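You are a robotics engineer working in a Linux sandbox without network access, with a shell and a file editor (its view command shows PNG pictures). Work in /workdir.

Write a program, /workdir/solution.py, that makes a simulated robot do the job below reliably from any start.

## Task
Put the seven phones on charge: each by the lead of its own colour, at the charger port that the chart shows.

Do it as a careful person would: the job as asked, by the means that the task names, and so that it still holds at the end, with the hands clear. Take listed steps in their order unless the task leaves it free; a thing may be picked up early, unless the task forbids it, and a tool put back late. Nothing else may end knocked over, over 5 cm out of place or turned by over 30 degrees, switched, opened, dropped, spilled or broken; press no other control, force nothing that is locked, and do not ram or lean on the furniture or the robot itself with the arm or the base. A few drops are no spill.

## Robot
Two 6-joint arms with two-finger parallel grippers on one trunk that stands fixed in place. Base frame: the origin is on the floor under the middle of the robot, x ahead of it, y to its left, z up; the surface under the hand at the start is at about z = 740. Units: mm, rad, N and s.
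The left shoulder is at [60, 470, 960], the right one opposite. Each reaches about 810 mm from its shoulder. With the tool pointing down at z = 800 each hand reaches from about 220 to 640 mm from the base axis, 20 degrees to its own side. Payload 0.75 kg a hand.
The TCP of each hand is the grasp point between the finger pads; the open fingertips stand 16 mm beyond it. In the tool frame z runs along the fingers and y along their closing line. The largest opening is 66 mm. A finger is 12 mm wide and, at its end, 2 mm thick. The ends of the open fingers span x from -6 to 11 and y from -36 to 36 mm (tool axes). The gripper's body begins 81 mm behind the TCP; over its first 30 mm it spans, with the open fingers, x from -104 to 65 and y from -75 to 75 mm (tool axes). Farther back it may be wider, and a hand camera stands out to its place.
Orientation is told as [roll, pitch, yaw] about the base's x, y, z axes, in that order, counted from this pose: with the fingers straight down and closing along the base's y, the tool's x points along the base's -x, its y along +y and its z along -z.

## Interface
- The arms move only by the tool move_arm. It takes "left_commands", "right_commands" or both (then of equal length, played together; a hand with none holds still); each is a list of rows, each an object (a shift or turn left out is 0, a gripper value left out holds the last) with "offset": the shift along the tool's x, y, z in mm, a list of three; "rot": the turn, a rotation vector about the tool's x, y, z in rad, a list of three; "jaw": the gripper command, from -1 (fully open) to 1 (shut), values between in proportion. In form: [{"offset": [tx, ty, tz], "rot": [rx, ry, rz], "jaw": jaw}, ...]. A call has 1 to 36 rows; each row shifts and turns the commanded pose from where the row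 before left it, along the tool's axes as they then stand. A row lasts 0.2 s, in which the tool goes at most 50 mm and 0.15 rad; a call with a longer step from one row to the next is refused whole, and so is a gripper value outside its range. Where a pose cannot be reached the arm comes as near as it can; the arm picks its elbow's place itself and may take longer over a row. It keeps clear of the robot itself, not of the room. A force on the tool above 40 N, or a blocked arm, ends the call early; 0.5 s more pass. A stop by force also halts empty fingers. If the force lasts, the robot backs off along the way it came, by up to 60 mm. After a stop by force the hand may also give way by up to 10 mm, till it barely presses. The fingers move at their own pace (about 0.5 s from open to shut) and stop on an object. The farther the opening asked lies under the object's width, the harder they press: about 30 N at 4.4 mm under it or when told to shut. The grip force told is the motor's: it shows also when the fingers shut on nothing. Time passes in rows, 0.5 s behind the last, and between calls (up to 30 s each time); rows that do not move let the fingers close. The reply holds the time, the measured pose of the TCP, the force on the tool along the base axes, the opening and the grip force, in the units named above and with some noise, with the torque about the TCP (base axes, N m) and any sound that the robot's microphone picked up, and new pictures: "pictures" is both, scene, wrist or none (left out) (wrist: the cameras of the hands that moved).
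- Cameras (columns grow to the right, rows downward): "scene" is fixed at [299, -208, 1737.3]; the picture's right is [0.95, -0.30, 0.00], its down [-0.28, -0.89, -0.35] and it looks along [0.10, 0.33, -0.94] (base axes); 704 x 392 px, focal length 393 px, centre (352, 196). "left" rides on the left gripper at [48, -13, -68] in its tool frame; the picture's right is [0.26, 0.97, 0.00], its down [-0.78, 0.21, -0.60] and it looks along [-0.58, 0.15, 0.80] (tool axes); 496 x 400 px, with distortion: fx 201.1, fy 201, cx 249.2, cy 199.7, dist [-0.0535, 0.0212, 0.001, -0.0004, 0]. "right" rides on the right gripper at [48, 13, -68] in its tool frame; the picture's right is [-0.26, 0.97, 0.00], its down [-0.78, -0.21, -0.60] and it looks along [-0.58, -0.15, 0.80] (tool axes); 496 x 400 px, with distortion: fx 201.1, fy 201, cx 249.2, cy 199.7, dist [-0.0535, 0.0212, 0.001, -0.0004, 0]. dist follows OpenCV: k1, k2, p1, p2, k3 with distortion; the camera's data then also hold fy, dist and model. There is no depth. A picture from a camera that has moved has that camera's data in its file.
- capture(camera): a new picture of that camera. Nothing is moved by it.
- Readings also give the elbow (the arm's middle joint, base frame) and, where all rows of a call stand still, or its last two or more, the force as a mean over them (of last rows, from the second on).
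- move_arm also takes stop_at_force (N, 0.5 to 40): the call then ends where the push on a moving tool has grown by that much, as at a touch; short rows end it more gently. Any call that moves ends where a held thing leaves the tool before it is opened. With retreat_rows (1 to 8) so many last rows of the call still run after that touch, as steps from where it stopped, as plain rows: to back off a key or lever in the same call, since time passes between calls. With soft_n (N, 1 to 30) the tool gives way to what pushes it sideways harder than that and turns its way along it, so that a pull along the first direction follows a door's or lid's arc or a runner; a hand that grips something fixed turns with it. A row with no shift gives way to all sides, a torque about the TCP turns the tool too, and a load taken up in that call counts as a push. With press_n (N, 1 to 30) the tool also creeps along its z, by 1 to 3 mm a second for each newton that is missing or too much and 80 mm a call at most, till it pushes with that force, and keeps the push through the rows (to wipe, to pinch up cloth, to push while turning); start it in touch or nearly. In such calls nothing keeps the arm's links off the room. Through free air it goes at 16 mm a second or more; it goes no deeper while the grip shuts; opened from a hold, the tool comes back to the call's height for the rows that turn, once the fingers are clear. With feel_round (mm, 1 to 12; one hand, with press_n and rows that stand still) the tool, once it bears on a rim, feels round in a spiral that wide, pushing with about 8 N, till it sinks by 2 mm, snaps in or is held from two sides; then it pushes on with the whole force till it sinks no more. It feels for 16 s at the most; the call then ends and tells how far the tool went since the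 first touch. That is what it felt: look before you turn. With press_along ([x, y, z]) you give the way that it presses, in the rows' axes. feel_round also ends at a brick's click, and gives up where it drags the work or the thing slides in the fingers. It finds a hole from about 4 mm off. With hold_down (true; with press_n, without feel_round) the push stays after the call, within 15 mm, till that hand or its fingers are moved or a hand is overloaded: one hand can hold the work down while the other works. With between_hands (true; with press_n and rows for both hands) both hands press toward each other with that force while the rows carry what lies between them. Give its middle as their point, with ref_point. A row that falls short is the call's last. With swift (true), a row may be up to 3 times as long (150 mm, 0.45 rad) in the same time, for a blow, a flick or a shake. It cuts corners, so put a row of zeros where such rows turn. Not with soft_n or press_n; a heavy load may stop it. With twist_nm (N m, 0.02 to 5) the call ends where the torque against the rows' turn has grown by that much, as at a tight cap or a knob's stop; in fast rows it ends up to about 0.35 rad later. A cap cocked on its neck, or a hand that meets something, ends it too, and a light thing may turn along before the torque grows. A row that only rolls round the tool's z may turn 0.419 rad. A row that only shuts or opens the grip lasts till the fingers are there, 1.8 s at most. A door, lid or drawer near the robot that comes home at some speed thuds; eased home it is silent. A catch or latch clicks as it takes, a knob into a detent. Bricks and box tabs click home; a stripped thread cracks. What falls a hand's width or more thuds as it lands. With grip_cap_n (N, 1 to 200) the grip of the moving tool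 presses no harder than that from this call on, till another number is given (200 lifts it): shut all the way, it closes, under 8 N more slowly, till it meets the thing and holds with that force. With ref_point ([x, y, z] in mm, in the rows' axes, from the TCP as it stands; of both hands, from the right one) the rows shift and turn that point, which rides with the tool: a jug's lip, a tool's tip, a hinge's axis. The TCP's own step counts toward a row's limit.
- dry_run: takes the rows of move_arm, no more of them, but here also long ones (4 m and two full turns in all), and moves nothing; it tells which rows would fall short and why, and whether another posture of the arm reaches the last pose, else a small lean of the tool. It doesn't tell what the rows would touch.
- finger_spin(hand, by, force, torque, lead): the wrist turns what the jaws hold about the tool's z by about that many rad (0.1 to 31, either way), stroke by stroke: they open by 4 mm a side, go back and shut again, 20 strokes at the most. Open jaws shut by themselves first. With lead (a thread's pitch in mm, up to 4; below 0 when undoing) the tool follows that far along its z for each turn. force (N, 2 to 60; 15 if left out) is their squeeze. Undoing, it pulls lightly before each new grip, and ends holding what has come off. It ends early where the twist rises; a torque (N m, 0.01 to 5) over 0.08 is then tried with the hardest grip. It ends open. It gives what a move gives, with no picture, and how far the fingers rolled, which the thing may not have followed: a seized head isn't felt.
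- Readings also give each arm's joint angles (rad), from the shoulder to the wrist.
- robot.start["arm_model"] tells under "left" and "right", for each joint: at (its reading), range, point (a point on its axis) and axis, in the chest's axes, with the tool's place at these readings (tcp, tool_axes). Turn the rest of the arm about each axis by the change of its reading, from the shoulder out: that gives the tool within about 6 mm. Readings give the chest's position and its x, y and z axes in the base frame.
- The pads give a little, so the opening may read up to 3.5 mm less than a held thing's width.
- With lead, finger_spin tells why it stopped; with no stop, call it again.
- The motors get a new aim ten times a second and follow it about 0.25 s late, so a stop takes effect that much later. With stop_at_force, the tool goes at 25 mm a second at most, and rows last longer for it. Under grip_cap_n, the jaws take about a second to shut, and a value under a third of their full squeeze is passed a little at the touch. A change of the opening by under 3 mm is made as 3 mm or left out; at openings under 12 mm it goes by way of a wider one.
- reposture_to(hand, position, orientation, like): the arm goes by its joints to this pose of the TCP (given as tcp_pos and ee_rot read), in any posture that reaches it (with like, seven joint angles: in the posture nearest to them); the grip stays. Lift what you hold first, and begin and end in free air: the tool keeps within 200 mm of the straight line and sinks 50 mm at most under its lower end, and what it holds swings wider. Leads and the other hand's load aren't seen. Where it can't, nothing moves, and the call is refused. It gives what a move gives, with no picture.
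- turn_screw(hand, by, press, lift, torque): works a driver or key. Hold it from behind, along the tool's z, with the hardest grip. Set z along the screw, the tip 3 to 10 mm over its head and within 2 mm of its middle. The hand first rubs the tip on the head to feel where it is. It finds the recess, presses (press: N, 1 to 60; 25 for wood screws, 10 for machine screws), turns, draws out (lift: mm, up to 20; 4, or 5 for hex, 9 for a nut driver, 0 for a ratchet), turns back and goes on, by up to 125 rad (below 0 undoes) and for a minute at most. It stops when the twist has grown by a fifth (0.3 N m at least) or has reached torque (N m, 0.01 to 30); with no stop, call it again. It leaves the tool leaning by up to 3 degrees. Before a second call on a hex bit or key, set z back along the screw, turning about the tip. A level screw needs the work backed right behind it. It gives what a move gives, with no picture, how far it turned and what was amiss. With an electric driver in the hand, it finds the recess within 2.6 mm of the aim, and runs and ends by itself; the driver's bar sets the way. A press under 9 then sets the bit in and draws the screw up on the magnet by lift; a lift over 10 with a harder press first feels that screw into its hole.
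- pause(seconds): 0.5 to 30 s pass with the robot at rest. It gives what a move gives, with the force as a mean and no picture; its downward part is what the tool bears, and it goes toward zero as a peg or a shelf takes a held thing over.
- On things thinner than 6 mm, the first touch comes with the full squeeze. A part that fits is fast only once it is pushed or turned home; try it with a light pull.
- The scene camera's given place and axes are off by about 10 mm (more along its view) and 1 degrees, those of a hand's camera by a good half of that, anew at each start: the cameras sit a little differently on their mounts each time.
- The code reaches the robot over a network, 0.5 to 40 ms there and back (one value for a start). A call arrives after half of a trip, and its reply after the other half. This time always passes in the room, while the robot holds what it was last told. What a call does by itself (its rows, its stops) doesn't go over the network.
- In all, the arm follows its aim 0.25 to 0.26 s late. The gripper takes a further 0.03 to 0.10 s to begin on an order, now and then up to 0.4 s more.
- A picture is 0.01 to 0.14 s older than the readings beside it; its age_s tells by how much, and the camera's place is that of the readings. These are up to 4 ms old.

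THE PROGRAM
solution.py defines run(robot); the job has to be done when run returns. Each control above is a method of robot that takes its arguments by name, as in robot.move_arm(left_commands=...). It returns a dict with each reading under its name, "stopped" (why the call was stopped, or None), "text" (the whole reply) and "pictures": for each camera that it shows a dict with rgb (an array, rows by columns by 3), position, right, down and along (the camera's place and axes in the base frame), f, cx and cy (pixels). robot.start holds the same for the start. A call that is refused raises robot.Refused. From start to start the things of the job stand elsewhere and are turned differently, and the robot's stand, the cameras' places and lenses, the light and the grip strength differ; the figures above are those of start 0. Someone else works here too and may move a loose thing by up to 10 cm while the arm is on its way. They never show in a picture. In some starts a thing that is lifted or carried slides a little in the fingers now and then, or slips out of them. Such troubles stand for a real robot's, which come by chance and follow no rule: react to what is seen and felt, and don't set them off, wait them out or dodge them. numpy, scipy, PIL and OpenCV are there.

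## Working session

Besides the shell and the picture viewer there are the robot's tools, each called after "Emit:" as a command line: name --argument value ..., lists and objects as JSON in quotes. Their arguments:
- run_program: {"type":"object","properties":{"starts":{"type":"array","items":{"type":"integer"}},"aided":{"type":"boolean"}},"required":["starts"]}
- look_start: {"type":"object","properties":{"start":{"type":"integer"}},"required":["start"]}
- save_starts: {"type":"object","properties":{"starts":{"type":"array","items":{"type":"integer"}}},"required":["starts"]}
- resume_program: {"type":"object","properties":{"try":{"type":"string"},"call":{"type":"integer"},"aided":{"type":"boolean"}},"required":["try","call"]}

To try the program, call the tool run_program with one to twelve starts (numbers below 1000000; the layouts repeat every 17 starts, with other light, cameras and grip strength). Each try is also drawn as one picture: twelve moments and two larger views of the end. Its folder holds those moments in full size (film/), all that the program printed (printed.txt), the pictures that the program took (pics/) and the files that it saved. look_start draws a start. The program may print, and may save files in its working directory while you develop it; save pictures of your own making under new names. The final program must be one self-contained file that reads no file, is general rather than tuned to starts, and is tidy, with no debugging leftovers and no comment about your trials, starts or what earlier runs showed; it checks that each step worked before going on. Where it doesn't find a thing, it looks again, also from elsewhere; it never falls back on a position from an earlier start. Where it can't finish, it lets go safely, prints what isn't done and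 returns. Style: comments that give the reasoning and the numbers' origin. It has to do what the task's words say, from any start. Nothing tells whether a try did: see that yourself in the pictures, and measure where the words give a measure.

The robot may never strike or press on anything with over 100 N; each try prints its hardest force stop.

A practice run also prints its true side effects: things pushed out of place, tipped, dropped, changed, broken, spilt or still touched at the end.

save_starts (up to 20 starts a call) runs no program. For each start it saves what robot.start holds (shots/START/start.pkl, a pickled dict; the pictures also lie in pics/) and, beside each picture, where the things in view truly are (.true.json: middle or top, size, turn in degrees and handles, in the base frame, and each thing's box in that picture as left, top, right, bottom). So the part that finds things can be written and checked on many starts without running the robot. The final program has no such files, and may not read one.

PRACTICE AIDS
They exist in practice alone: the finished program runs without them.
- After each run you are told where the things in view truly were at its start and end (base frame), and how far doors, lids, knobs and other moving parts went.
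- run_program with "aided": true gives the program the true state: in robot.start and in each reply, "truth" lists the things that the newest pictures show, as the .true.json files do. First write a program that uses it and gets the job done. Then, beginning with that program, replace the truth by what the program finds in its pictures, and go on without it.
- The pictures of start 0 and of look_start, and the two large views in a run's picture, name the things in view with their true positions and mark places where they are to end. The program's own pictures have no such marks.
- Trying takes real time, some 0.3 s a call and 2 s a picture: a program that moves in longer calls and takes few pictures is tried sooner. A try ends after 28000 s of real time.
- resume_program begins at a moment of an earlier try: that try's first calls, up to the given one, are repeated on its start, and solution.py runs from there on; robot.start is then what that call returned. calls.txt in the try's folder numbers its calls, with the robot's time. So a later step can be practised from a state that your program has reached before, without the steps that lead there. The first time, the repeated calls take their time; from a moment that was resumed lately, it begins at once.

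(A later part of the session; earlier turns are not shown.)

```bash
cd /workdir; sed -n 480,960p src/f_job.py; cat src/g_run.py
```

```text
            if arm.descend(beside):
                break
        if early:
            # Kept lightly on the table, that finger slides in under the plug's raised edge.
            arm.nudge(-2 * early * Z)
            arm.grip(plug.width + 3)
            note('  scoop', arm.hand.minus(hand) * SC, arm.force)  #dev
        self.shut(end, pose, grip)
        if not self.hold.lie:
            self.doubted += 2 * [(end, middle_of(end, pose))]
            self.let_go()
            raise Trouble("the fingers shut on something else than the plug alone")

    def pick_cord(self, colour, pose, grip):
        arm, hand = self.use(grip.arm), hand_at(BARE, pose, grip)
        arm.travel(hand.shifted(ROAM_Z * Z), opening=BARE.width + 2 * GAP)
        arm.go(hand.shifted(45 * Z), look=True)
        picture = arm.picture()
        arm.locate(picture)
        # A cord that stands off the table was seen out of place; from right above, it is not.
        strip = np.moveaxis(np.mgrid[-8:5:2, -15:16, 0:1][..., 0], 0, -1)
        like = sample(likeness(picture, colour), picture.pixels(arm.camera.inv()(pose(strip)))).mean(0)
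        k = np.argmax(np.convolve(like + 1, [0.2] * 5, "same") - abs(strip[0, :, 1]) / 30)
        note('  cord', k - 15, like[k])  #dev
        if like[k] < -0.3:
            raise Trouble(f"the {colour} cord is not where it was seen")
        pose = pose @ Pose(p=strip[0, k] * Y)
        arm.go(hand_at(BARE, pose, grip).shifted(16 * Z))
        arm.descend(hand_at(BARE, pose, grip))
        self.shut(End(colour, BARE), pose, grip)
        # The pads press a cord to about 2 mm.
        if not 0.4 < arm.opening < 4.2:
            raise Trouble(f"the fingers did not shut on the {colour} cord alone")

    def grip_seated(self, end):
        """The best grip on a plug in its mouth."""
        self.seated.remove(end)  # or it would stand in its own way
        grip = self.direct_grip(end, Pose(p=self.mouths[end]))
        self.seated.add(end)
        if grip is None:
            raise Trouble("no hand can take it")
        return grip

    def pick_seated(self, end, grip):
        """Comes down on a plug in its mouth by the way that it went in."""
        arm, pose, aside = self.use(grip.arm), Pose(p=self.mouths[end] - 0.6 * X), self.detour(end) * Y
        hand = hand_at(end.plug, pose, grip)
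        arm.travel(hand.shifted(aside + ROAM_Z * Z), opening=end.plug.width + 2 * GAP)
        for shift in (aside + 45 * Z, aside + 15 * Z, 15 * Z):
            arm.go(hand.shifted(shift), look=True)
            arm.locate(arm.picture())
        arm.descend(hand)
        self.shut(end, pose, grip)

    def press_home(self, end):
        """A plug that a cord has tugged at may have left its latch unheard; if not, a push does no harm."""
        self.pick_seated(end, self.grip_seated(end))
        if self.hold.lie == "flat":
            self.hold.push(self.mouths[end], 8)
        self.let_go()

    def shut(self, end, pose, grip):
        grip.arm.grip(0)
        note('  shut', grip.arm.opening, grip.arm.reply[grip.arm.side + '_grasp_force'], grip.arm.hand.minus(hand_at(end.plug, pose, grip)) * SC)  #dev
        self.hold = Hold(end, grip, pose)

    def let_go(self):
        if self.hold.home:
            self.seated.add(self.hold.end)
            self.seen[self.hold.end] = Pose(p=self.mouths[self.hold.end])
            self.mishaps = 0
        arm, plug, self.hold = self.hold.arm, self.hold.plug, None
        arm.grip(plug.width + 2 * GAP)
        arm.nudge(-45 * arm.hand.R[:, 2], pace=15)
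        arm.rise()

    def put_down(self, place):
        hold = self.hold
        # A low carry disturbs other leads least, but the loops of plugged ones stand off the table.
        way = np.linspace(hold.tip, place.p, 30)
        loops = cv2.dilate(self.foreign(hold.end), np.ones((31, 31)))
        height = CARRY_Z if sample(loops, cells(way)).max() > 0.6 or clearance(way, self.columns) < 15 else 22
        hold.lift(self.columns, height)
        # A plug that stands on its side tips over when it is let go leaning by more than 30 degrees.
        rolls = self.chance.permutation([-42, 42]) * DEG if hold.askew else []
        note('  lay', hold.lie, height, rolls)  #dev
        hold.lay_down(place, height, rolls)
        self.seen[hold.end] = place
        self.let_go()

    def shift(self, end, pose):
        """Lays a plug that is in the way, turned away or on the other hand's side where it can be taken."""
        options = sorted(self.grips(end.plug, pose, self.foreign(end, pose)), key=lambda o: o[1] - min(o[0], 14))
        for _, _, grip in options[:12]:
            if place := self.free_place(end, grip, pose.p):
                # Cords may have moved since that part of the table was last seen.
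                self.overlook(place.p * [1, 1, 0], 200)
                place = self.free_place(end, grip, pose.p) or place
                note('  shift', grip.arm.side, grip.lean / DEG, grip.back)  #dev
                self.pick(end, self.approach(end, pose, grip), grip)
                self.drags[end] = 0
                return self.put_down(place)
        self.drag(end, pose)

    def drag_options(self, end, pose, way):
        """(cost, plug or bare cord, where to take it, where to leave it, grip, where the plug then lies)"""
        foreign = self.foreign(end, pose, way)
        at_fingers, at_plug = cv2.blur(foreign, (11, 11)), cv2.blur(foreign, (17, 23))
        lies, holds = middle_of(end, pose), [(end.plug, pose, 0.0)]
        for k in range(2, len(way) - 2, 2):
            holds.append((BARE, cord_spot(way, k), np.linalg.norm(way[0] - lies) + 5 * k))
        lengths = np.repeat([40, 60, 85, 115], 13)
        steps, parts = lengths[:, None] * np.tile(COMPASS[6:19], (4, 1)), np.linspace(0, 1, 30)[:, None]
        for plug, start, trailing in holds:
            spot = start(-plug.length / 2 * X)
            # The plug follows like a trailer, once the slack is taken up.
            pulled = np.linalg.norm(spot + steps - lies, axis=1) - trailing
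            ends_up = lies + unit(spot + steps - lies) * pulled[:, None]
            # A cord that the fingers meet is pushed for all the rest of their way.
            ploughed = (sample(at_fingers, cells(spot + parts[..., None] * steps)) * (1 - parts)).mean(0) * lengths ** 2
            costs = (ploughed / 40 + 60 * sample(at_plug, cells(ends_up)) + 2 * self.snared(end, ends_up)
                     + (lengths + trailing) / 60 + 2 * (plug is BARE) + 30 * (pulled < 30))
            for other in self.seated.intersection(ends_of(end.colour)):
                # Neither draw the cord taut to the plugged end, nor pinch that end's strand as well.
                costs += 30 * (np.linalg.norm(spot + steps - self.mouths[other], axis=1) + trailing > CORD)
                strands = under(self.leads[end.colour], start, -10, 10, 0.5, 7).mean() / 0.29
                costs += 15 * (plug is BARE) * max(strands - 1.2, 0)
            for ease, drawback, grip in self.grips(plug, start, foreign):
                for k in np.argsort(costs)[:15]:
                    goal = Pose(p=(spot + steps[k] + plug.length / 2 * X) * [1, 1, 0] + plug.height / 2 * Z)
                    yield costs[k] + drawback - min(ease, 8) / 2, plug, start, goal, grip, ends_up[k]

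    def drag(self, end, pose):
        """Slides a plug into the open, by its body or its cord; what is not lifted hooks nothing."""
        self.drags[end] += 1
        options = sorted(self.drag_options(end, pose, self.follow_cord(end, pose)), key=lambda option: option[0])
        for cost, plug, start, goal, grip, ends_up in options[:300]:
            arm, hand = grip.arm, hand_at(plug, goal, grip)
            if arm.ease(hand) > 0 and clearance(hand(hand_points(plug.width + 2 * GAP)), self.columns) > 2:
                break
        else:
            raise Trouble("neither it nor its cord lies where a hand can take it")
        note('  drag', cost, plug.name, start.p, start.heading / DEG, goal.p, ends_up, arm.side, grip.lean / DEG, grip.back)  #dev
        if plug is BARE:
            self.pick_cord(end.colour, start, grip)
        else:
            self.pick(end, self.approach(end, start, grip), grip)
        arm.nudge(6 * Z)
        # The joints' friction reads as up to 15 N; much more than that means that something is snagged.
        arm.go(hand.shifted(5 * Z), pace=5, stop_at_force=25)
        self.seen[end] = Pose(p=ends_up + end.plug.length / 2 * X)
        self.let_go()

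    def laying(self, arm, length, facing):
        """The hand's way for laying out the current lead, of which this length hangs from the fingers.

        facing: how the fingers are to face, counted from the direction in which the hanging end comes to lie.
        """
        colour, (x, y, _) = self.current, np.moveaxis(TABLE, -1, 0)
        # It must stay on the table and out of the plugged leads' loops; lying on loose ones is the lesser evil.
        ground = 30.0 * ((x < -290) | (x > -15) | (y < -410) | (y > 450))
        for other in COLOURS.keys() - {colour}:
            ground += 20 * (self.leads[other] > 0.5)
            if not self.loose(other):
                ground = np.maximum(ground, 12 * self.snare(other, End(colour, WIDE), TABLE))
        plugs = np.mgrid[length - 95:length - 20:5, -50:51:5, 0:1].reshape(3, -1).T
        cord = np.mgrid[-10:length - 95:5, -40:41:5, 0:1].reshape(3, -1).T
        # Close to the robot's stand a leaning hand cannot come down on a plug.
        ground, for_plugs = np.float32([ground, ground + 15 * (x < -235)])
        goal = np.mean(self.course(colour)[2:]) + self.mishaps * self.chance.uniform(-60, 60)

        def cost(place):
            return (sample(for_plugs, cells(place(plugs))).mean() + sample(ground, cells(place(cord))).mean() / 2
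                    + abs(place.heading) + abs(place(0.8 * length * X)[1] - goal) / 150)

        places = [Pose(turn(heading * DEG * Z), spot) for heading in range(-90, 91, 15)
                  for spot in np.mgrid[-265:-204:15, -400:441:20, 0:1].reshape(3, -1).T]
        for place in sorted(places, key=cost):
            if cost(place) > 12:
                break
            way = [hand_at(BARE, place @ Pose(turn(facing * Z), ahead * length * X), Grip(arm, 0, 0))
                   .shifted(height * length * Z) for ahead, height in LAYING]
            if all(arm.ease(hand) > 2 for hand in way):
                note('  laying', arm.side, length, place.p, place.heading / DEG, cost(place))  #dev
                return way
        raise Trouble(f"there is no room to lay the {colour} lead down afresh")

    def lay_out(self, way):
        arm = self.hold.arm
        for end in ends_of(self.hold.end.colour):
            self.seen.pop(end, None)
        arm.travel(way[0], pace=15)
        for hand in way[1:]:
            arm.go(hand, pace=8)
        self.let_go()

    def middle_grips(self, ways, middles):
        """(cost, where to take the cord, grip, steps from its middle)"""
        for way, middle in zip(ways, middles):
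            foreign = self.foreign(End(self.current, BARE), None, way)
            for k in range(max(middle - 18, 2), len(way) - 2, 2):
                start = cord_spot(way, k)
                crossed = under(foreign, start, -25, 25, 0, 4).mean()
                for ease, drawback, grip in self.grips(BARE, start, foreign):
                    if not grip.lean and grip.arm.ease(hand_at(BARE, start, grip).shifted(150 * Z)) > 0:
                        yield drawback + 150 * crossed - min(ease, 8) / 2 + abs(k - middle) / 3, start, grip, abs(k - middle)

    def relay(self):
        """Takes the current lead up by its middle, which draws it out from under others, and lays it on top.

        The cord remembers the U that it first lay in, so it comes down in that shape with both plugs flat.
        """
        ways = self.trace_lead(self.current) if self.lying(self.current) else []
        options = list(self.middle_grips(ways, [MIDDLE] * 2))
        if not options:
            ways = [self.stray_cord(self.current)]
            options = list(self.middle_grips(ways, [len(ways[0]) // 2]))
        if not options:
            raise Trouble(f"the middle of the {self.current} lead is out of reach")
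        _, start, grip, off = min(options, key=lambda option: option[0])
        note('  relay', self.current, _, start.p, start.heading / DEG, off, grip.arm.side)  #dev
        # The inside of the bend has to face the plugs again, or the cord would be twisted.
        inside = start.inv()(np.vstack(ways).mean(0))[1]
        way = self.laying(grip.arm, 5 * (MIDDLE + off) + 10, -np.copysign(90 * DEG, inside))
        self.pick_cord(self.current, start, grip)
        grip.arm.nudge(150 * Z, pace=12)
        self.lay_out(way)
        if off < 12:
            self.untidy.discard(self.current)

    def draw_out(self, end):
        """Unplugs the one end of a tangled lead, and pulls it out far enough for its middle to lie free."""
        grip = self.grip_seated(end)
        way = self.laying(grip.arm, 330, np.pi)
        self.pick_seated(end, grip)
        self.hold.check()
        self.hold.pull()
        self.seated.remove(end)
        grip.arm.nudge(self.detour(end) * Y)
        self.hold.lift(self.columns, 150)
        self.lay_out([hand.shifted(3 * Z) for hand in way])

    def detour(self, end):
        """A phone's cord hangs across the port below it and curves toward its own; go round the other side."""
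        for colour, plug in self.seated:
            phone, port = (self.mouths[End(colour, kind)][1] for kind in (NARROW, WIDE))
            if plug is NARROW and end.plug is WIDE and abs(phone - self.mouths[end][1]) < 20:
                # Half a plug, a finger and half a cord make 12 mm; as much again is to spare.
                return phone + np.copysign(24, phone - port) - self.mouths[end][1]
        return 0.0

    def connect(self, end):
        """One go at getting the plug home, or at least to a better place."""
        pose = sticking = self.sitting(end)[1] if end in self.unlatched else None
        self.unlatched.discard(end)
        if not sticking:
            pose = self.find(end)
            if self.drags[end] < 2 and self.hemmed(end, pose):
                return self.drag(end, pose)
        grip = self.direct_grip(end, pose)
        if grip is None:
            return self.shift(end, pose)
        pose = self.approach(end, pose, grip)
        if abs(pose.roll) > 15 * DEG and (rolled := self.direct_grip(end, pose, rolled=True)):
            grip.arm.rise()
            pose, grip = self.approach(end, pose, rolled), rolled
        self.pick(end, pose, grip)
        self.drags[end] = 0
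        self.hold.check()
        if sticking:
            self.hold.pull()
        self.hold.lift(self.columns)
        self.hold.check()
        self.seen[end] = Pose(p=self.mouths[end] - 40 * X)
        self.hold.insert(self.mouths[end], self.detour(end))
        self.let_go()

    def recover(self):
        """Lays down what is held, rather than dropping it, and takes the hand out of the way."""
        hold = self.hold
        try:
            if hold and not hold.home and hold.arm.opening > 0.5 and (hold.tip[2] > 14 or hold.askew):
                if hold.plug is BARE:
                    hold.arm.nudge((6 - hold.tip[2]) * Z)
                else:
                    # How far a twisted cord rolls its plug depends on the way that it runs, so that is varied.
                    ahead, aside, heading = hold.askew * self.chance.uniform(-1, 1, 3) * [50, 130, 60 * DEG]
                    if place := self.free_place(hold.end, hold.grip, hold.tip + [ahead, aside, 0], heading):
                        self.put_down(place)
        except Exception as trouble:
            print(f"While laying the plug down, {trouble}.")
        try:
            if self.hold:
                self.let_go()
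            for arm in set(self.arms) - self.parked:
                arm.rise()
        except Trouble as trouble:
            print(f"While drawing back, {trouble}.")

    # ---- choosing what comes next

    def loose(self, colour):
        return [end for end in ends_of(colour) if end not in self.seated]

    def course(self, colour):
        """Along the station: where this lead's wide and narrow plug lie, and where they go."""
        goals = [self.mouths[end][1] for end in ends_of(colour)]
        return [self.seen[end].p[1] if end in self.seen else goal for end, goal in zip(ends_of(colour), goals)] + goals

    def swapping(self, colour):
        """Whether the ends have to swap sides, going by the way that they face."""
        wide, narrow = (self.seen.get(end, Pose(p=self.mouths[end])) for end in ends_of(colour))
        left = sum(turn(pose.heading * Z) @ Y for pose in (wide, narrow))
        _, _, port, phone = self.course(colour)
        return (wide.p - narrow.p) @ left * (port - phone) < 0

    def sequence(self, colour):
        """The order of a lead's two ends."""
        wide, narrow, port, phone = self.course(colour)
        # Where the ends have to swap sides the wide one goes first, or its cord would press the phone's
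        # cord against the ports. Otherwise the first is the one that leaves the other farther aside.
        if self.swapping(colour) or (port - narrow - wide + phone) * (port - phone) > 0:
            return ends_of(colour)
        return ends_of(colour)[::-1]

    def snare(self, colour, end, places):
        """From 0 to 1: how surely a lead, once plugged in, covers a plug whose middle lies at these places."""
        _, _, port, phone = self.course(colour)
        if end.colour == colour:
            first = self.sequence(colour)[0]
            return (end != first) * np.clip((42 - abs(places[..., 1] - self.mouths[first][1])) / 15, 0, 1)
        # The springy cord settles in a loop 145 mm long, or in a curl at 115 mm where its ends have
        # swapped sides. Either ends in a bend of 30 mm radius that leans toward the phone's side.
        reach = 115 if self.swapping(colour) else 145
        bend = port + np.copysign(65, phone - port) + (phone - port) / 4
        hull = np.array([[50, port, 0], [-55, port, 0], [50, phone, 0], [30 - reach, bend, 0]]) @ COMPASS.T
        outside = (places @ COMPASS.T - (hull + [[5], [5], [0], [30]]).max(0)).max(-1)
        return np.clip((35 - outside) / 20, 0, 1)

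    def trailed(self, end, places):
        """Where a plug's middle gets to when its lead's other end is plugged in."""
        first = self.sequence(end.colour)[0]
        if end == first or first in self.seated:
            return places
        # The cord's spring pushes it up to the charger, unless it lies well to one side.
        drawn = abs(places[..., 1:2] - self.mouths[first][1]) < 75
        return places + drawn * np.maximum(-38 - places[..., :1], 0) * X

    def snared(self, end, places):
        """The same for all leads; those whose turn is yet to come may well come after this plug's."""
        total, trailed = 0, self.trailed(end, places)
        for colour in COLOURS:
            sure = len(self.loose(colour)) < 2 or colour in (self.current, end.colour)
            weight = 1 if sure else 0.2 * (end.colour != self.current)
            total += weight * np.maximum(self.snare(colour, end, places), 0.6 * self.snare(colour, end, trailed))
        return total

    def covering(self, colour, end):
        """From 0 to 1: how near to this plug the other lead crosses or touches the plug's own."""
        if min(abs(y - self.seen[end].p[1]) for y in self.course(colour)[:2]) > 150:
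            return 0.0  # too far off; what shows of its colour here is a blend of others
        zone = np.mgrid[-140:6:2, -14:15:2, 0:1].T
        near = np.clip((zone[..., 0] + 140) / 100, 0, 1)
        found = sample(self.leads[colour], cells(self.seen[end](zone))) > 0.5
        return np.sort(near * found, None)[-8:].mean()

    def hindrance(self, first, later):
        """How much trouble it makes to plug in one lead while another still lies on the table."""
        wide, narrow, port, phone = self.course(first)
        cost = 0.3 * (abs(phone - self.course(later)[2]) < 20)  # its cord would hang over the other's port
        cost += 4 * ((first, later) in self.beneath)  # it would have to be drawn out first
        for end in self.seen.keys() - self.seated:
            middle = middle_of(end, self.seen[end])
            if end.colour == first:
                cost += 2 * self.covering(later, end) * ((later, first) not in self.beneath)
            elif end.colour == later:
                swept = (middle[1] - (wide + narrow) / 2) * (middle[1] - (port + phone) / 2) < 0
                snared = max(self.snare(first, end, place) for place in (middle, self.trailed(end, middle)))
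                cost += (2.5 if end in self.pinned else 1.5) * snared + 0.35 * swept
        return cost

    def order(self, colours):
        """The order in which these leads get least in each other's way."""
        cost = {pair: self.hindrance(*pair) for pair in permutations(colours, 2)}
        order = min(permutations(colours), key=lambda order: sum(cost[pair] for pair in combinations(order, 2)))
        note('order', *order, sum(cost[pair] for pair in combinations(order, 2)), [(a[0] + b[0], round(float(cost[a, b]), 1)) for a, b in combinations(order, 2) if cost[a, b] > 0.5])  #dev
        return order

    def in_the_way(self, end):
        """Whether a loose plug would be covered once the current lead, or its first end, is plugged in."""
        middle = middle_of(end, self.seen[end])
        if end.colour != self.current:
            return self.snare(self.current, end, middle) > 0.5
        if len(self.loose(end.colour)) < 2 or end == self.sequence(end.colour)[0]:
            return False
        plugged = [colour for colour in COLOURS if colour == end.colour or len(self.loose(colour)) < 2]
        trailed = self.trailed(end, middle)
        return max(self.snare(colour, end, trailed) - (colour != end.colour) * self.snare(colour, end, middle)
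                   for colour in plugged) > 0.5

    def clear(self, end):
        pose = self.find(end)
        if self.in_the_way(end):
            (self.drag if self.hemmed(end, pose) else self.shift)(end, pose)

    def make_room(self):
        """Moves plugs that are in the way: the outer ones first, and the lead's own last."""
        middle = np.mean(self.course(self.current)[2:])
        # A plug whose cord runs under another would be wound round that one; it is drawn out later.
        movable = [end for colour in COLOURS if colour == self.current or colour not in self.untidy
                   for end in self.lying(colour) if end not in self.pinned]
        for end in sorted(movable, key=lambda end: (end.colour == self.current, -abs(self.seen[end].p[1] - middle))):
            for _ in range(2):
                if self.in_the_way(end):
                    save_job(self); note('===== room', end.colour, end.plug.name)  #dev
                    self.attempt(self.clear, end)
                    overview(self, self.seen[end].p[1], 'room ' + end.colour + ' ' + end.plug.name)  #dev

    def attempt(self, action, *ends):
        """Does one thing, and tidies up if it goes wrong. Returns whether it went well."""
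        try:
            action(*ends)
            return True
        except Exception as trouble:  # whatever it was, the hand must not be left as it is
            note('TROUBLE', trouble if isinstance(trouble, Trouble) else 'BUG ' + __import__('traceback').format_exc())  #dev
            print("".join(f"The {plug.name} {colour} plug: " for colour, plug in ends) + f"{trouble}.")
            self.mishaps = min(self.mishaps + 1, 3)
            self.recover()
            return False

    def plug_in(self):
        """Both ends go in one after the other, before other leads can bury the second."""
        self.make_room()
        for end in self.sequence(self.current):
            failures = 0
            for _ in range(9):
                self.attempt(self.audit)
                if end in self.seated or failures > 4 or failures and end in self.lost:
                    break
                save_job(self); note('=====', end.colour, end.plug.name, time.process_time())  #dev
                failures += not self.attempt(self.connect, end)
            overview(self, self.mouths[end][1] * .5, end.colour + ' ' + end.plug.name)  #dev
            if end not in self.seated:
                self.untidy.add(self.current)
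                return False
        self.untidy.discard(self.current)
        return True

    def prepare(self):
        for arm in self.arms[::-1]:
            self.calibrate(arm)
        self.read_chart()

    def work(self):
        failures, relays = Counter(), Counter()
        while max(arm.reply["clock"] for arm in self.arms) < PATIENCE:
            save_job(self); note('===== survey', time.process_time())  #dev
            self.attempt(self.audit)
            self.attempt(self.survey if any(map(self.loose, COLOURS)) else self.review)
            waiting = [colour for colour in COLOURS if self.loose(colour)]
            if not waiting:
                return
            if CALL[0] > CAP: return  #dev
            # A lead that gives trouble is seen to before others come to lie on it; after three goes it waits.
            if self.current not in waiting or failures[self.current] % 3 == 0:
                least = min(failures[colour] for colour in waiting)
                self.current = self.order([colour for colour in waiting if failures[colour] == least])[0]
            colour = self.current
            if relays[colour] < 4 and (colour in self.untidy or self.pinned.intersection(ends_of(colour))):
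                relays[colour] += 1
                seated = self.seated.intersection(ends_of(colour))
                save_job(self); note('===== relay', colour, 'out' if seated else 'x')  #dev
                failures[colour] += not (self.attempt(self.draw_out, *seated) if seated else self.attempt(self.relay))
            else:
                relays[colour] = 0
                failures[colour] += not self.plug_in()


def run(robot):
    robot = Spy(robot)  #dev
    job = Job(robot)
    if RESUME: load_job(job, RESUME)  #dev
    if RESUME or job.attempt(job.prepare) or job.attempt(job.prepare):  #dev
    #final if job.attempt(job.prepare) or job.attempt(job.prepare):
        job.attempt(job.work) or job.attempt(job.work)
    dump(robot.start)  #dev
    for arm in job.arms:
        try:
            job.park(arm)
        except Trouble as trouble:
            print(f"While parking, {trouble}.")
    left = [f"the {plug.name} {colour} plug" for colour in COLOURS for plug in (WIDE, NARROW)
            if End(colour, plug) not in job.seated]
    print("Not plugged in: " + ", ".join(left) + "." if left else "All seven phones are on charge.")
```

```bash
cd /workdir; cat src/e_hold.py; cat dev/fake.py dev/fake2.py; cat dev/t85.py dev/t88.py
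```

```text
# ---------------------------------------------------------------- one plug in one hand

FINGERTIP = np.array([[-0.4, 0, 16], [9.3, 0, 16]])  # its front and rear corner, tool frame
CARRY_Z = 78.0  # just clear of the phones: the higher a plug goes, the more it tugs at other leads
ROAM_Z = 85.0  # for empty fingertips: over the phones and the cords that hang from them
GAP = 5.5  # from finger to plug before the grip: twice the hand's error, yet little room for a cord

End = namedtuple("End", "colour plug")
# The fingers lean forward by `lean` and meet the lead `back` mm behind the plug's shoulder;
# they lean sideways with a rolled plug by as much as `roll`.
Grip = namedtuple("Grip", "arm lean back roll", defaults=[0.0])


def hand_at(plug, pose, grip):
    """The hand that grips a plug in this pose, with the fingertips as low as its underside."""
    hand, roll = aim([0, 0, 0], grip.lean), np.clip(pose.roll, -grip.roll, grip.roll)
    tips, spot = hand(FINGERTIP), pose(-grip.back * X)
    # Heights from one picture are up to 3 mm off, so a plug that seems so near a top lies on it.
    top = CHARGER_TOP if spot[0] > 0 and spot[2] - plug.height / 2 > CHARGER_TOP - 5 else 0
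    room = (spot[2] - top - (plug.width / 2 + 2) * abs(np.sin(roll))) / np.cos(roll)
    hand = hand.shifted(-np.r_[tips.mean(0)[:2], tips[:, 2].min() + min(plug.height / 2 + 3, room)])
    return Pose(turn(pose.heading * Z) @ turn(roll * X), spot) @ hand


def hand_points(opening):
    """Points on the outside of the fingers, the camera and the gripper's body (tool frame)."""
    up = np.arange(0, 84, 4.0)[:, None]
    finger = np.vstack([[x, opening / 2 + 2.1, 16] + up * [slope, 0.44, -1]
                        for x, slope in ((-0.4, -0.37), (4.5, -0.08), (9.3, 0.2))])
    return np.vstack([finger, finger * [1, -1, 1], np.mgrid[35:66:10, -36:37:12, -56:-55].reshape(3, -1).T,
                      np.mgrid[-104:66:13, -75:76:15, -81:-80].reshape(3, -1).T])


def clearance(points, columns):
    """How far the points stay from upright columns, each given as its x range, y range and top."""
    x, y, z = points.T[..., None]
    near, far, right, left, top = np.transpose(columns)
    return np.max([near - x, x - far, right - y, y - left, z - top], 0).min()


class Hold:
    """A plug between the fingers; `inside` is its pose in the hand's frame."""

    def __init__(self, end, grip, pose):
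        self.end, self.grip, self.inside = end, grip, grip.arm.hand.inv() @ pose
        self.arm, self.plug = grip.arm, end.plug
        self.snaps = np.inf  # how many had been heard when this plug came to its mouth
        self.square()

    def square(self):
        """The fingers centre and square a plug, and leave the rest of its pose as it was."""
        square = aim([0, 0, 0], self.grip.lean).inv()
        self.inside = square.moved(self.inside.minus(square) * [1, 0, 1, 0, 1, 0])

    @property
    def home(self):
        """A plug snaps audibly as it latches; neither its depth nor the force tells that as surely."""
        return self.arm.snaps > self.snaps

    @property
    def lie(self):
        """How the plug lies between the fingers, by their opening; None if that fits no side of it."""
        # The pads give by about half a millimetre. Corner to corner a plug is 1.5 mm wider than flat;
        # a cord caught beside it adds more than two, and the other kind of plug differs by four.
        width = self.arm.opening + 0.6
        if -1.3 < width - self.plug.width < 2:
            return "flat" if width < self.plug.width + 0.7 else "on edge"
        return "on its side" if abs(width + 0.5 - self.plug.height) < 1 else None

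    @property
    def askew(self):
        return self.plug is not BARE and self.lie in ("on edge", "on its side")

    @property
    def tip(self):
        return (self.arm.hand @ self.inside)(self.plug.tongue * X)

    def hand_for(self, tip):
        """The hand pose that holds the plug level and straight with its tip at this point."""
        return Pose(p=tip - self.plug.tongue * X) @ self.inside.inv()

    def check(self):
        if self.lie not in ("flat", "on edge"):
            raise Trouble(f"the fingers are {self.arm.opening} mm apart, which is not the plug's width")

    def lift(self, columns, height=CARRY_Z):
        """Draws the plug back from whatever is over it, and raises it."""
        pose, half = self.arm.hand @ self.inside, self.plug.width / 2
        body = pose(np.mgrid[-self.plug.length:self.plug.tongue:8j, -half:half:3j, 0:1].reshape(3, -1).T)
        back = next((b for b in range(0, 60, 5) if clearance(body - b * X, columns) > 3), 60)
        if back:
            self.arm.nudge(-back * X + Z)
        self.arm.nudge(max(height - pose.p[2], 0) * Z, pace=15)

    def lay_down(self, pose, height, rolls):
        hand = hand_at(self.plug, pose, self.grip)
        self.arm.travel(hand.shifted(height * Z))
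        for roll in rolls:
            rolled = pose @ Pose(turn(roll * X)) @ pose.inv() @ hand
            rolled = rolled.shifted((5 - rolled(hand_points(self.plug.width + 2 * GAP))[:, 2].min()) * Z)
            if self.arm.ease(rolled) > 0 and abs(self.arm.needs(rolled) - self.arm.q).max() < 1.2:
                hand = rolled
                break
        self.arm.go(hand.shifted(10 * Z))
        self.arm.nudge((hand.p[2] + 2 - self.arm.hand.p[2]) * Z)

    def measure(self):
        """Finds the plug between the fingers, and the hand before the station, in the last picture."""
        arm = self.arm
        self.check()
        picture = arm.picture()
        near = finger_mask(picture, arm.mount, arm.opening, [np.sign(arm.mount.p[1])])
        # The fingers leave it free only to slide and pivot in their own plane, unless a twisted cord
        # had rolled it and they have caught it corner to corner, which is 25 degrees off flat.
        rolls, play = ((-25, 0, 25), 7) if self.askew else ((0,), 1)
        if not self.askew:
            self.square()  # a push may have set it flat
        prior = spread(3, 0.3, 3, play * DEG, 5 * DEG, play * DEG)
        fit = fit_plug(picture, arm.mount, *self.end, self.inside, prior, hidden=near)
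        if fit.share < (0.95 if self.askew else 0.75):
            slips = [self.inside @ Pose(turn(np.array([roll, pitch, 0]) * DEG), (shift - self.grip.back) * X)
                     @ Pose(p=self.grip.back * X) for roll in rolls for pitch in (-15, 0, 15) for shift in (-4, 4)]
            # Seen end on, a plug's outline fits almost anywhere, so a large pivot has to fit clearly better.
            fit = max([fit] + [fit_plug(picture, arm.mount, *self.end, slip, prior, 8, near) for slip in slips],
                      key=lambda f: f.share - overspill(picture, arm.mount, *self.end, f.pose)
                      - 0.3 * abs((self.inside.inv() @ f.pose).minus(Pose())[4]))
        note('  measure', fit.share, len(fit.seated), (self.inside.inv() @ fit.pose).minus(Pose()) * SC, arm.opening)  #dev
        snap(picture, arm.mount, self.plug, fit.pose)  #dev
        if fit.share < 0.6:
            raise Trouble("the plug cannot be made out between the fingers")
        self.inside = fit.pose
        if self.inside.inv()(FINGERTIP)[:, 0].max() > -2:
            raise Trouble("the fingers are too far forward for the plug to go home")
        c = arm.hand  #dev
        fit = arm.locate(picture, covered=picture.cover([(arm.mount.inv() @ self.inside)(body_corners(self.plug, 1))]))
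        note('  locate', fit and (fit.share, len(fit.seated), arm.hand.minus(c) * SC))  #dev

    def line_up(self, mouth):
        """Brings the tip up to the mouth, until it touches or is 3 mm in."""
        arm = self.arm
        arm.go(self.hand_for(mouth - 19 * X), pace=10, look=True)
        self.measure()
        # While all joints keep turning one way their friction stays the same, so small
        # corrections are followed; once one reverses, the hand sticks for millimetres.
        for gap in (14, 10, 7, 5, 3.5, 2.5):
            arm.nudge((mouth - gap * X - self.tip) * [1, 0.6, 0.6])
            note('  gap', gap, self.tip - mouth, arm.force)  #dev
        # The force reading is mostly friction, so the touch shows as the hand falling behind.
        lag = 0.0
        while lag < 2.0 and self.tip[0] < mouth[0] + 3:
            before = self.tip[0]
            arm.nudge(X + (mouth - self.tip) * [0, 0.6, 0.6])
            lag = max(0.0, lag + 1 - (self.tip[0] - before))
            note('  feel', lag, self.tip - mouth, arm.force)  #dev

    def push(self, mouth, jab):
        """Pushes straight in, ever harder, until the plug latches or is seen to miss; then relaxes."""
        arm, touch, free, tongue = self.arm, self.tip, self.arm.command, self.plug.tongue
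        force, aside, missed, bottomed = 0.0, np.zeros(3), False, False
        while force < 38 and not (bottomed or missed):
            # The latch takes a millimetre early, where the plug can still swing; one more step ends that.
            bottomed, near_stop = self.home, np.linalg.norm(arm.force) > 33
            if bottomed and near_stop:
                break
            # Friction can bring the reading to the robot's 40 N stop before the push is enough.
            # That stop acts a quarter second late, so one larger step still takes effect.
            force += jab if near_stop else 4 if bottomed else 2
            # Pivoting between the pads, the plug would buckle sideways unless the hand is held to its line.
            aside = 0.8 * aside + 0.6 * (touch - self.tip) * [0, 1, 1]
            pushing = free.shifted(arm.in_base(aside + (self.tip - touch) * X))
            try:
                arm.finish(arm.rows_to(pushing.moved(arm.give(self.inside(tongue * X), force * X)), 20, 1))
            except Trouble:
                missed = True
            note('  push', force, self.tip - mouth, arm.force, self.home, missed)  #dev
            depth = self.tip[0] - mouth[0]
            missed |= abs(self.tip - touch)[1:].max() > 3 or depth > tongue + 4.5 or force >= 18 and depth < 0.5
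        arm.finish(arm.rows_to(free.shifted(arm.in_base((self.tip - touch - 2) * X)), 10))
        note('  relaxed', self.tip - mouth, arm.force, self.home)  #dev

    def pull(self):
        """Pulls straight back, ever harder, until the plug is out of its mouth."""
        arm, start, free, pops = self.arm, self.tip, self.arm.command, self.arm.pops
        for force in range(4, 41, 3):
            # The arm gives way round its shoulder, so a straight line slackens the pull; a plain
            # shift of 0.7 mm for each newton stands in for a third of it and makes up for that.
            pulling = free.shifted(arm.in_base((self.tip - start - 0.7 * force) * X))
            try:
                arm.finish(arm.rows_to(pulling.moved(arm.give(self.inside.p, -0.65 * force * X)), 20, 1))
            except Trouble:
                break
            note('  pull', force, self.tip - start, arm.force, arm.pops > pops)  #dev
            if arm.pops > pops or start[0] - self.tip[0] > self.plug.tongue:
                break
        out = arm.pops > pops or start[0] - self.tip[0] > self.plug.tongue
        arm.finish(arm.rows_to(free.shifted(arm.in_base(-30 * out * X)), 10))
        if not out:
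            self.snaps = -1  # what holds against such a pull is latched
            raise Trouble("the plug does not come out")

    def insert(self, mouth, detour):
        """detour: how far aside to come down, because a cord hangs over the mouth."""
        arm = self.arm
        # Coming down close to the station keeps the cords of other leads behind the plug.
        arm.travel(self.hand_for((mouth - 38 * X + detour * Y) * [1, 1, 0] + CARRY_Z * Z))
        if detour:
            arm.go(self.hand_for(mouth - 30 * X + detour * Y + 5 * Z))
        # From any higher, a narrow plug would show against its phone's rim, which has the same colour.
        above = 0 if self.plug is NARROW else 5 if detour else 12
        arm.go(self.hand_for(mouth - 33 * X + above * Z), look=True)
        self.snaps = arm.snaps
        # The mouth's chamfer catches about a millimetre, so that is the step of the search.
        for k, aside in enumerate((0 * Z, Z, -Z, 2 * Z, 1.2 * Y, -1.2 * Y, -2 * Z)):
            self.measure()
            self.line_up(mouth + aside)
            self.push(mouth + aside, min(8 + 4 * k, 16))
            if self.home:
                return
            note('  MISSED')  #dev
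            arm.nudge((mouth[0] - 33 - self.tip[0]) * X, look=True)
        raise Trouble("the plug does not go in")
# smoke test: runs the handling code against an ideal arm with canned pictures
exec(open('/workdir/dev/lib.py').read())
os.makedirs('/tmp/smoke',exist_ok=True)
run,call=sys.argv[1].split(':');start,logs=load(run);d=glob.glob('/workdir/runs/'+run.replace('_','_start'))[0]
js=sorted((int(f.split('job')[-1][:-4]),f) for f in glob.glob(d+'/job*.pkl'));n,f=[j for j in js if j[0]>=int(call)][0]
job=Job(Fake(start));load_job(job,f);l=next(l for l in logs[n:] if l['r']['pictures']);side=list(l['r']['pictures'])[0];arm=job.arms[side=='right'];arm.q=None;arm.read(l['r']);rgb(l['r']['pictures'][side]);p=arm.picture()
os.chdir('/tmp/smoke');cam=arm.camera
def note(*a):
    if a[0].strip() not in('find','gap','feel','down','seen','push','sitting','aim'): print(*[fmt(x) for x in a])
uv, shown = table_view(p, cam, TABLE, steep=0.6)
for colour, cover in job.leads.items(): cover[shown] = sample(lead_likeness(p, colour), uv[shown]) > 0
class A: camera=cam;reply={}
job.overlook=lambda *a:(A,p)
e=End(sys.argv[2],WIDE if sys.argv[3]=='wide' else NARROW)
for a in job.arms:
    def play(rows,look,a=a,**o):
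        a.told=a.command;q=a.chain.solve(a.command,a.q);a.q=a.q if q is None else q
        for r in rows:
            if 'jaw' in r: a.opening=max(33*(1-r['jaw']),e.plug.width-.6)
        if job.hold and np.isfinite(job.hold.snaps) and job.hold.tip[0]>job.mouths[e][0]+5 and not job.hold.home: a.snaps+=1
    a.play=play;a.picture=lambda:p;a.locate=lambda *a,**k:None
pose=job.find(e);job.current=e.colour
real=fit_plug
def fit_plug(picture,camera,colour,plug,guess,*a,**k): return real(picture,camera,colour,plug,guess,*a,**k) if camera is cam else Fit(guess,0,[],1)
def shows(*a): return True
def snap(*a): pass
for name,f in dict(drag=lambda:job.drag(e,pose),stray=lambda:print(len(job.stray_cord(e.colour))),shift=lambda:job.shift(e,pose),clear=lambda:job.clear(e),c1=lambda:job.connect(e),c2=lambda:job.connect(e),review=job.review,
      rec=lambda:(job.pick(e,pose,job.direct_grip(e,pose)),job.hold.lift(job.columns),job.recover()),aud=lambda:(setattr(arm,'pops',1),job.audit()),plug=job.plug_in,out=lambda:job.draw_out(e)).items():
    t=time.time();print('---',name);job.seen[e]=pose;job.attempt(f);print('%.1f s'%(time.time()-t),len(job.seated))
# smoke test of survey / relay against an ideal arm, with a canned picture
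exec(open('/workdir/dev/lib.py').read())
os.makedirs('/tmp/smoke',exist_ok=True)
run,call=sys.argv[1].split(':');start,logs=load(run);d=glob.glob('/workdir/runs/'+run.replace('_','_start'))[0]
js=sorted((int(f.split('job')[-1][:-4]),f) for f in glob.glob(d+'/job*.pkl'));f=js[0][1]
job=Job(Fake(start));load_job(job,f);l=[l for l in logs if l['n']<=int(call) and l['r']['pictures']][-1];side=list(l['r']['pictures'])[0];arm=job.arms[side=='right'];arm.q=None;arm.read(l['r']);rgb(l['r']['pictures'][side]);p=arm.picture();arm.locate(p)
os.chdir('/tmp/smoke');cam=arm.camera
class A: camera=cam;reply={}
job.overlook=lambda *a:(A,p)
for a in job.arms:
    def play(rows,look,a=a,**o):
        a.told=a.command;q=a.chain.solve(a.command,a.q);a.q=a.q if q is None else q
        for r in rows:
            if 'jaw' in r: a.opening=max(33*(1-r['jaw']),2)
    a.play=play;a.picture=lambda:p;a.locate=lambda *a,**k:None
print({c:job.touched_by(c) for c in COLOURS})
t=time.time();job.survey();print('survey',time.time()-t);print(job.order(list(COLOURS)))
job.current=sys.argv[2];t=time.time();print(job.attempt(job.relay),time.time()-t)
# dataset of overlook pictures (find and survey) with truth
exec(open('/workdir/dev/lib.py').read())
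import re
out=[]
for run in sys.argv[2:]:
    d='/workdir/runs/'+run.replace('_','_start');start,logs=load(run);txt=open(d+'/notes.txt').read()
    marks=[(int(m[1]),m[2]) for m in re.finditer(r'#(\d+) ===== (.*)',txt)]
    lost=[int(m[1]) for m in re.finditer(r'#(\d+) TROUBLE the plug is not to be seen',txt)]
    for k,(n0,what) in enumerate(marks):
        n1=marks[k+1][0] if k+1<len(marks) else len(logs)
        bad=any(n0<n<=n1 for n in lost)
        if not bad and not (what.startswith('survey') and np.random.rand()<.3): continue
        job=Job(Fake(start));load_job(job,d+'/job%d.pkl'%n0)
        if len(job.seated)==14: continue
        for a in job.arms: a.q=None
        for l in logs[n0:min(n1,n0+14)]:
            if not l['r']['pictures']: continue
            s=list(l['r']['pictures'])[0];arm=job.arms[s=='right'];arm.read(l['r']);data=l['r']['pictures'][s]
            if arm.opening<60: continue
            rgb(data);pic=arm.picture();arm.locate(pic);S=arm.station_in_base(arm.state).inv()
            tr={tuple(t['name'].split()[:2]):(S(t['centre']),t['yaw']) for t in l['r'].get('truth') or [] if t['name'].endswith('plug')}
            out.append(dict(run=run,n=l['n'],bad=bad,what=what,cam=(arm.camera.R,arm.camera.p),mount=(arm.mount.R,arm.mount.p),opening=arm.opening,wood=arm.wood,data={k:v for k,v in data.items() if k!='rgb'},truth=tr,seated=[(e.colour,e.plug.name,job.mouths[e]) for e in job.seated]))
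            del data['rgb']
    print(run,len(out),flush=True)
pickle.dump(out,open(sys.argv[1],'wb'))
exec(open('/workdir/dev/lib.py').read())
D=pickle.load(open('dev/ov_a.pkl','rb'))+pickle.load(open('dev/ov_b.pkl','rb'));ims=[]
for run,a,b,c,k in (('033_106',1165,1181,'green','narrow'),('033_106',1290,1307,'green','narrow'),('033_106',1083,1096,'green','narrow')):
  best=[]
  for d in D:
    if d['run']==run and a<=d['n']<=b and (k,c) in d['truth']:
        data=dict(d['data']);rgb(data);p=Picture(data);p.fingers=finger_mask(p,Pose(*d['mount']),d['opening']);cam=Pose(*d['cam']);t=d['truth'][k,c][0]
        uv,ok=table_view(p,cam,t[None],.33)
        if ok[0]: best.append((np.linalg.norm(cam.p-t),d['n'],p,cam,t,uv[0]))
  for dist,n,p,cam,t,uv in sorted(best,key=lambda b:b[0])[:2]:
    print(run,n,t,round(dist),uv)
    im=cv2.resize(p.rgb[::-1,::-1,::-1].clip(0,255).astype(np.uint8),None,fx=1.3,fy=1.3);cv2.circle(im,(int((495-uv[0])*1.3),int((399-uv[1])*1.3)),25,(0,0,255),1);ims.append(im)
grid(ims,2)
```

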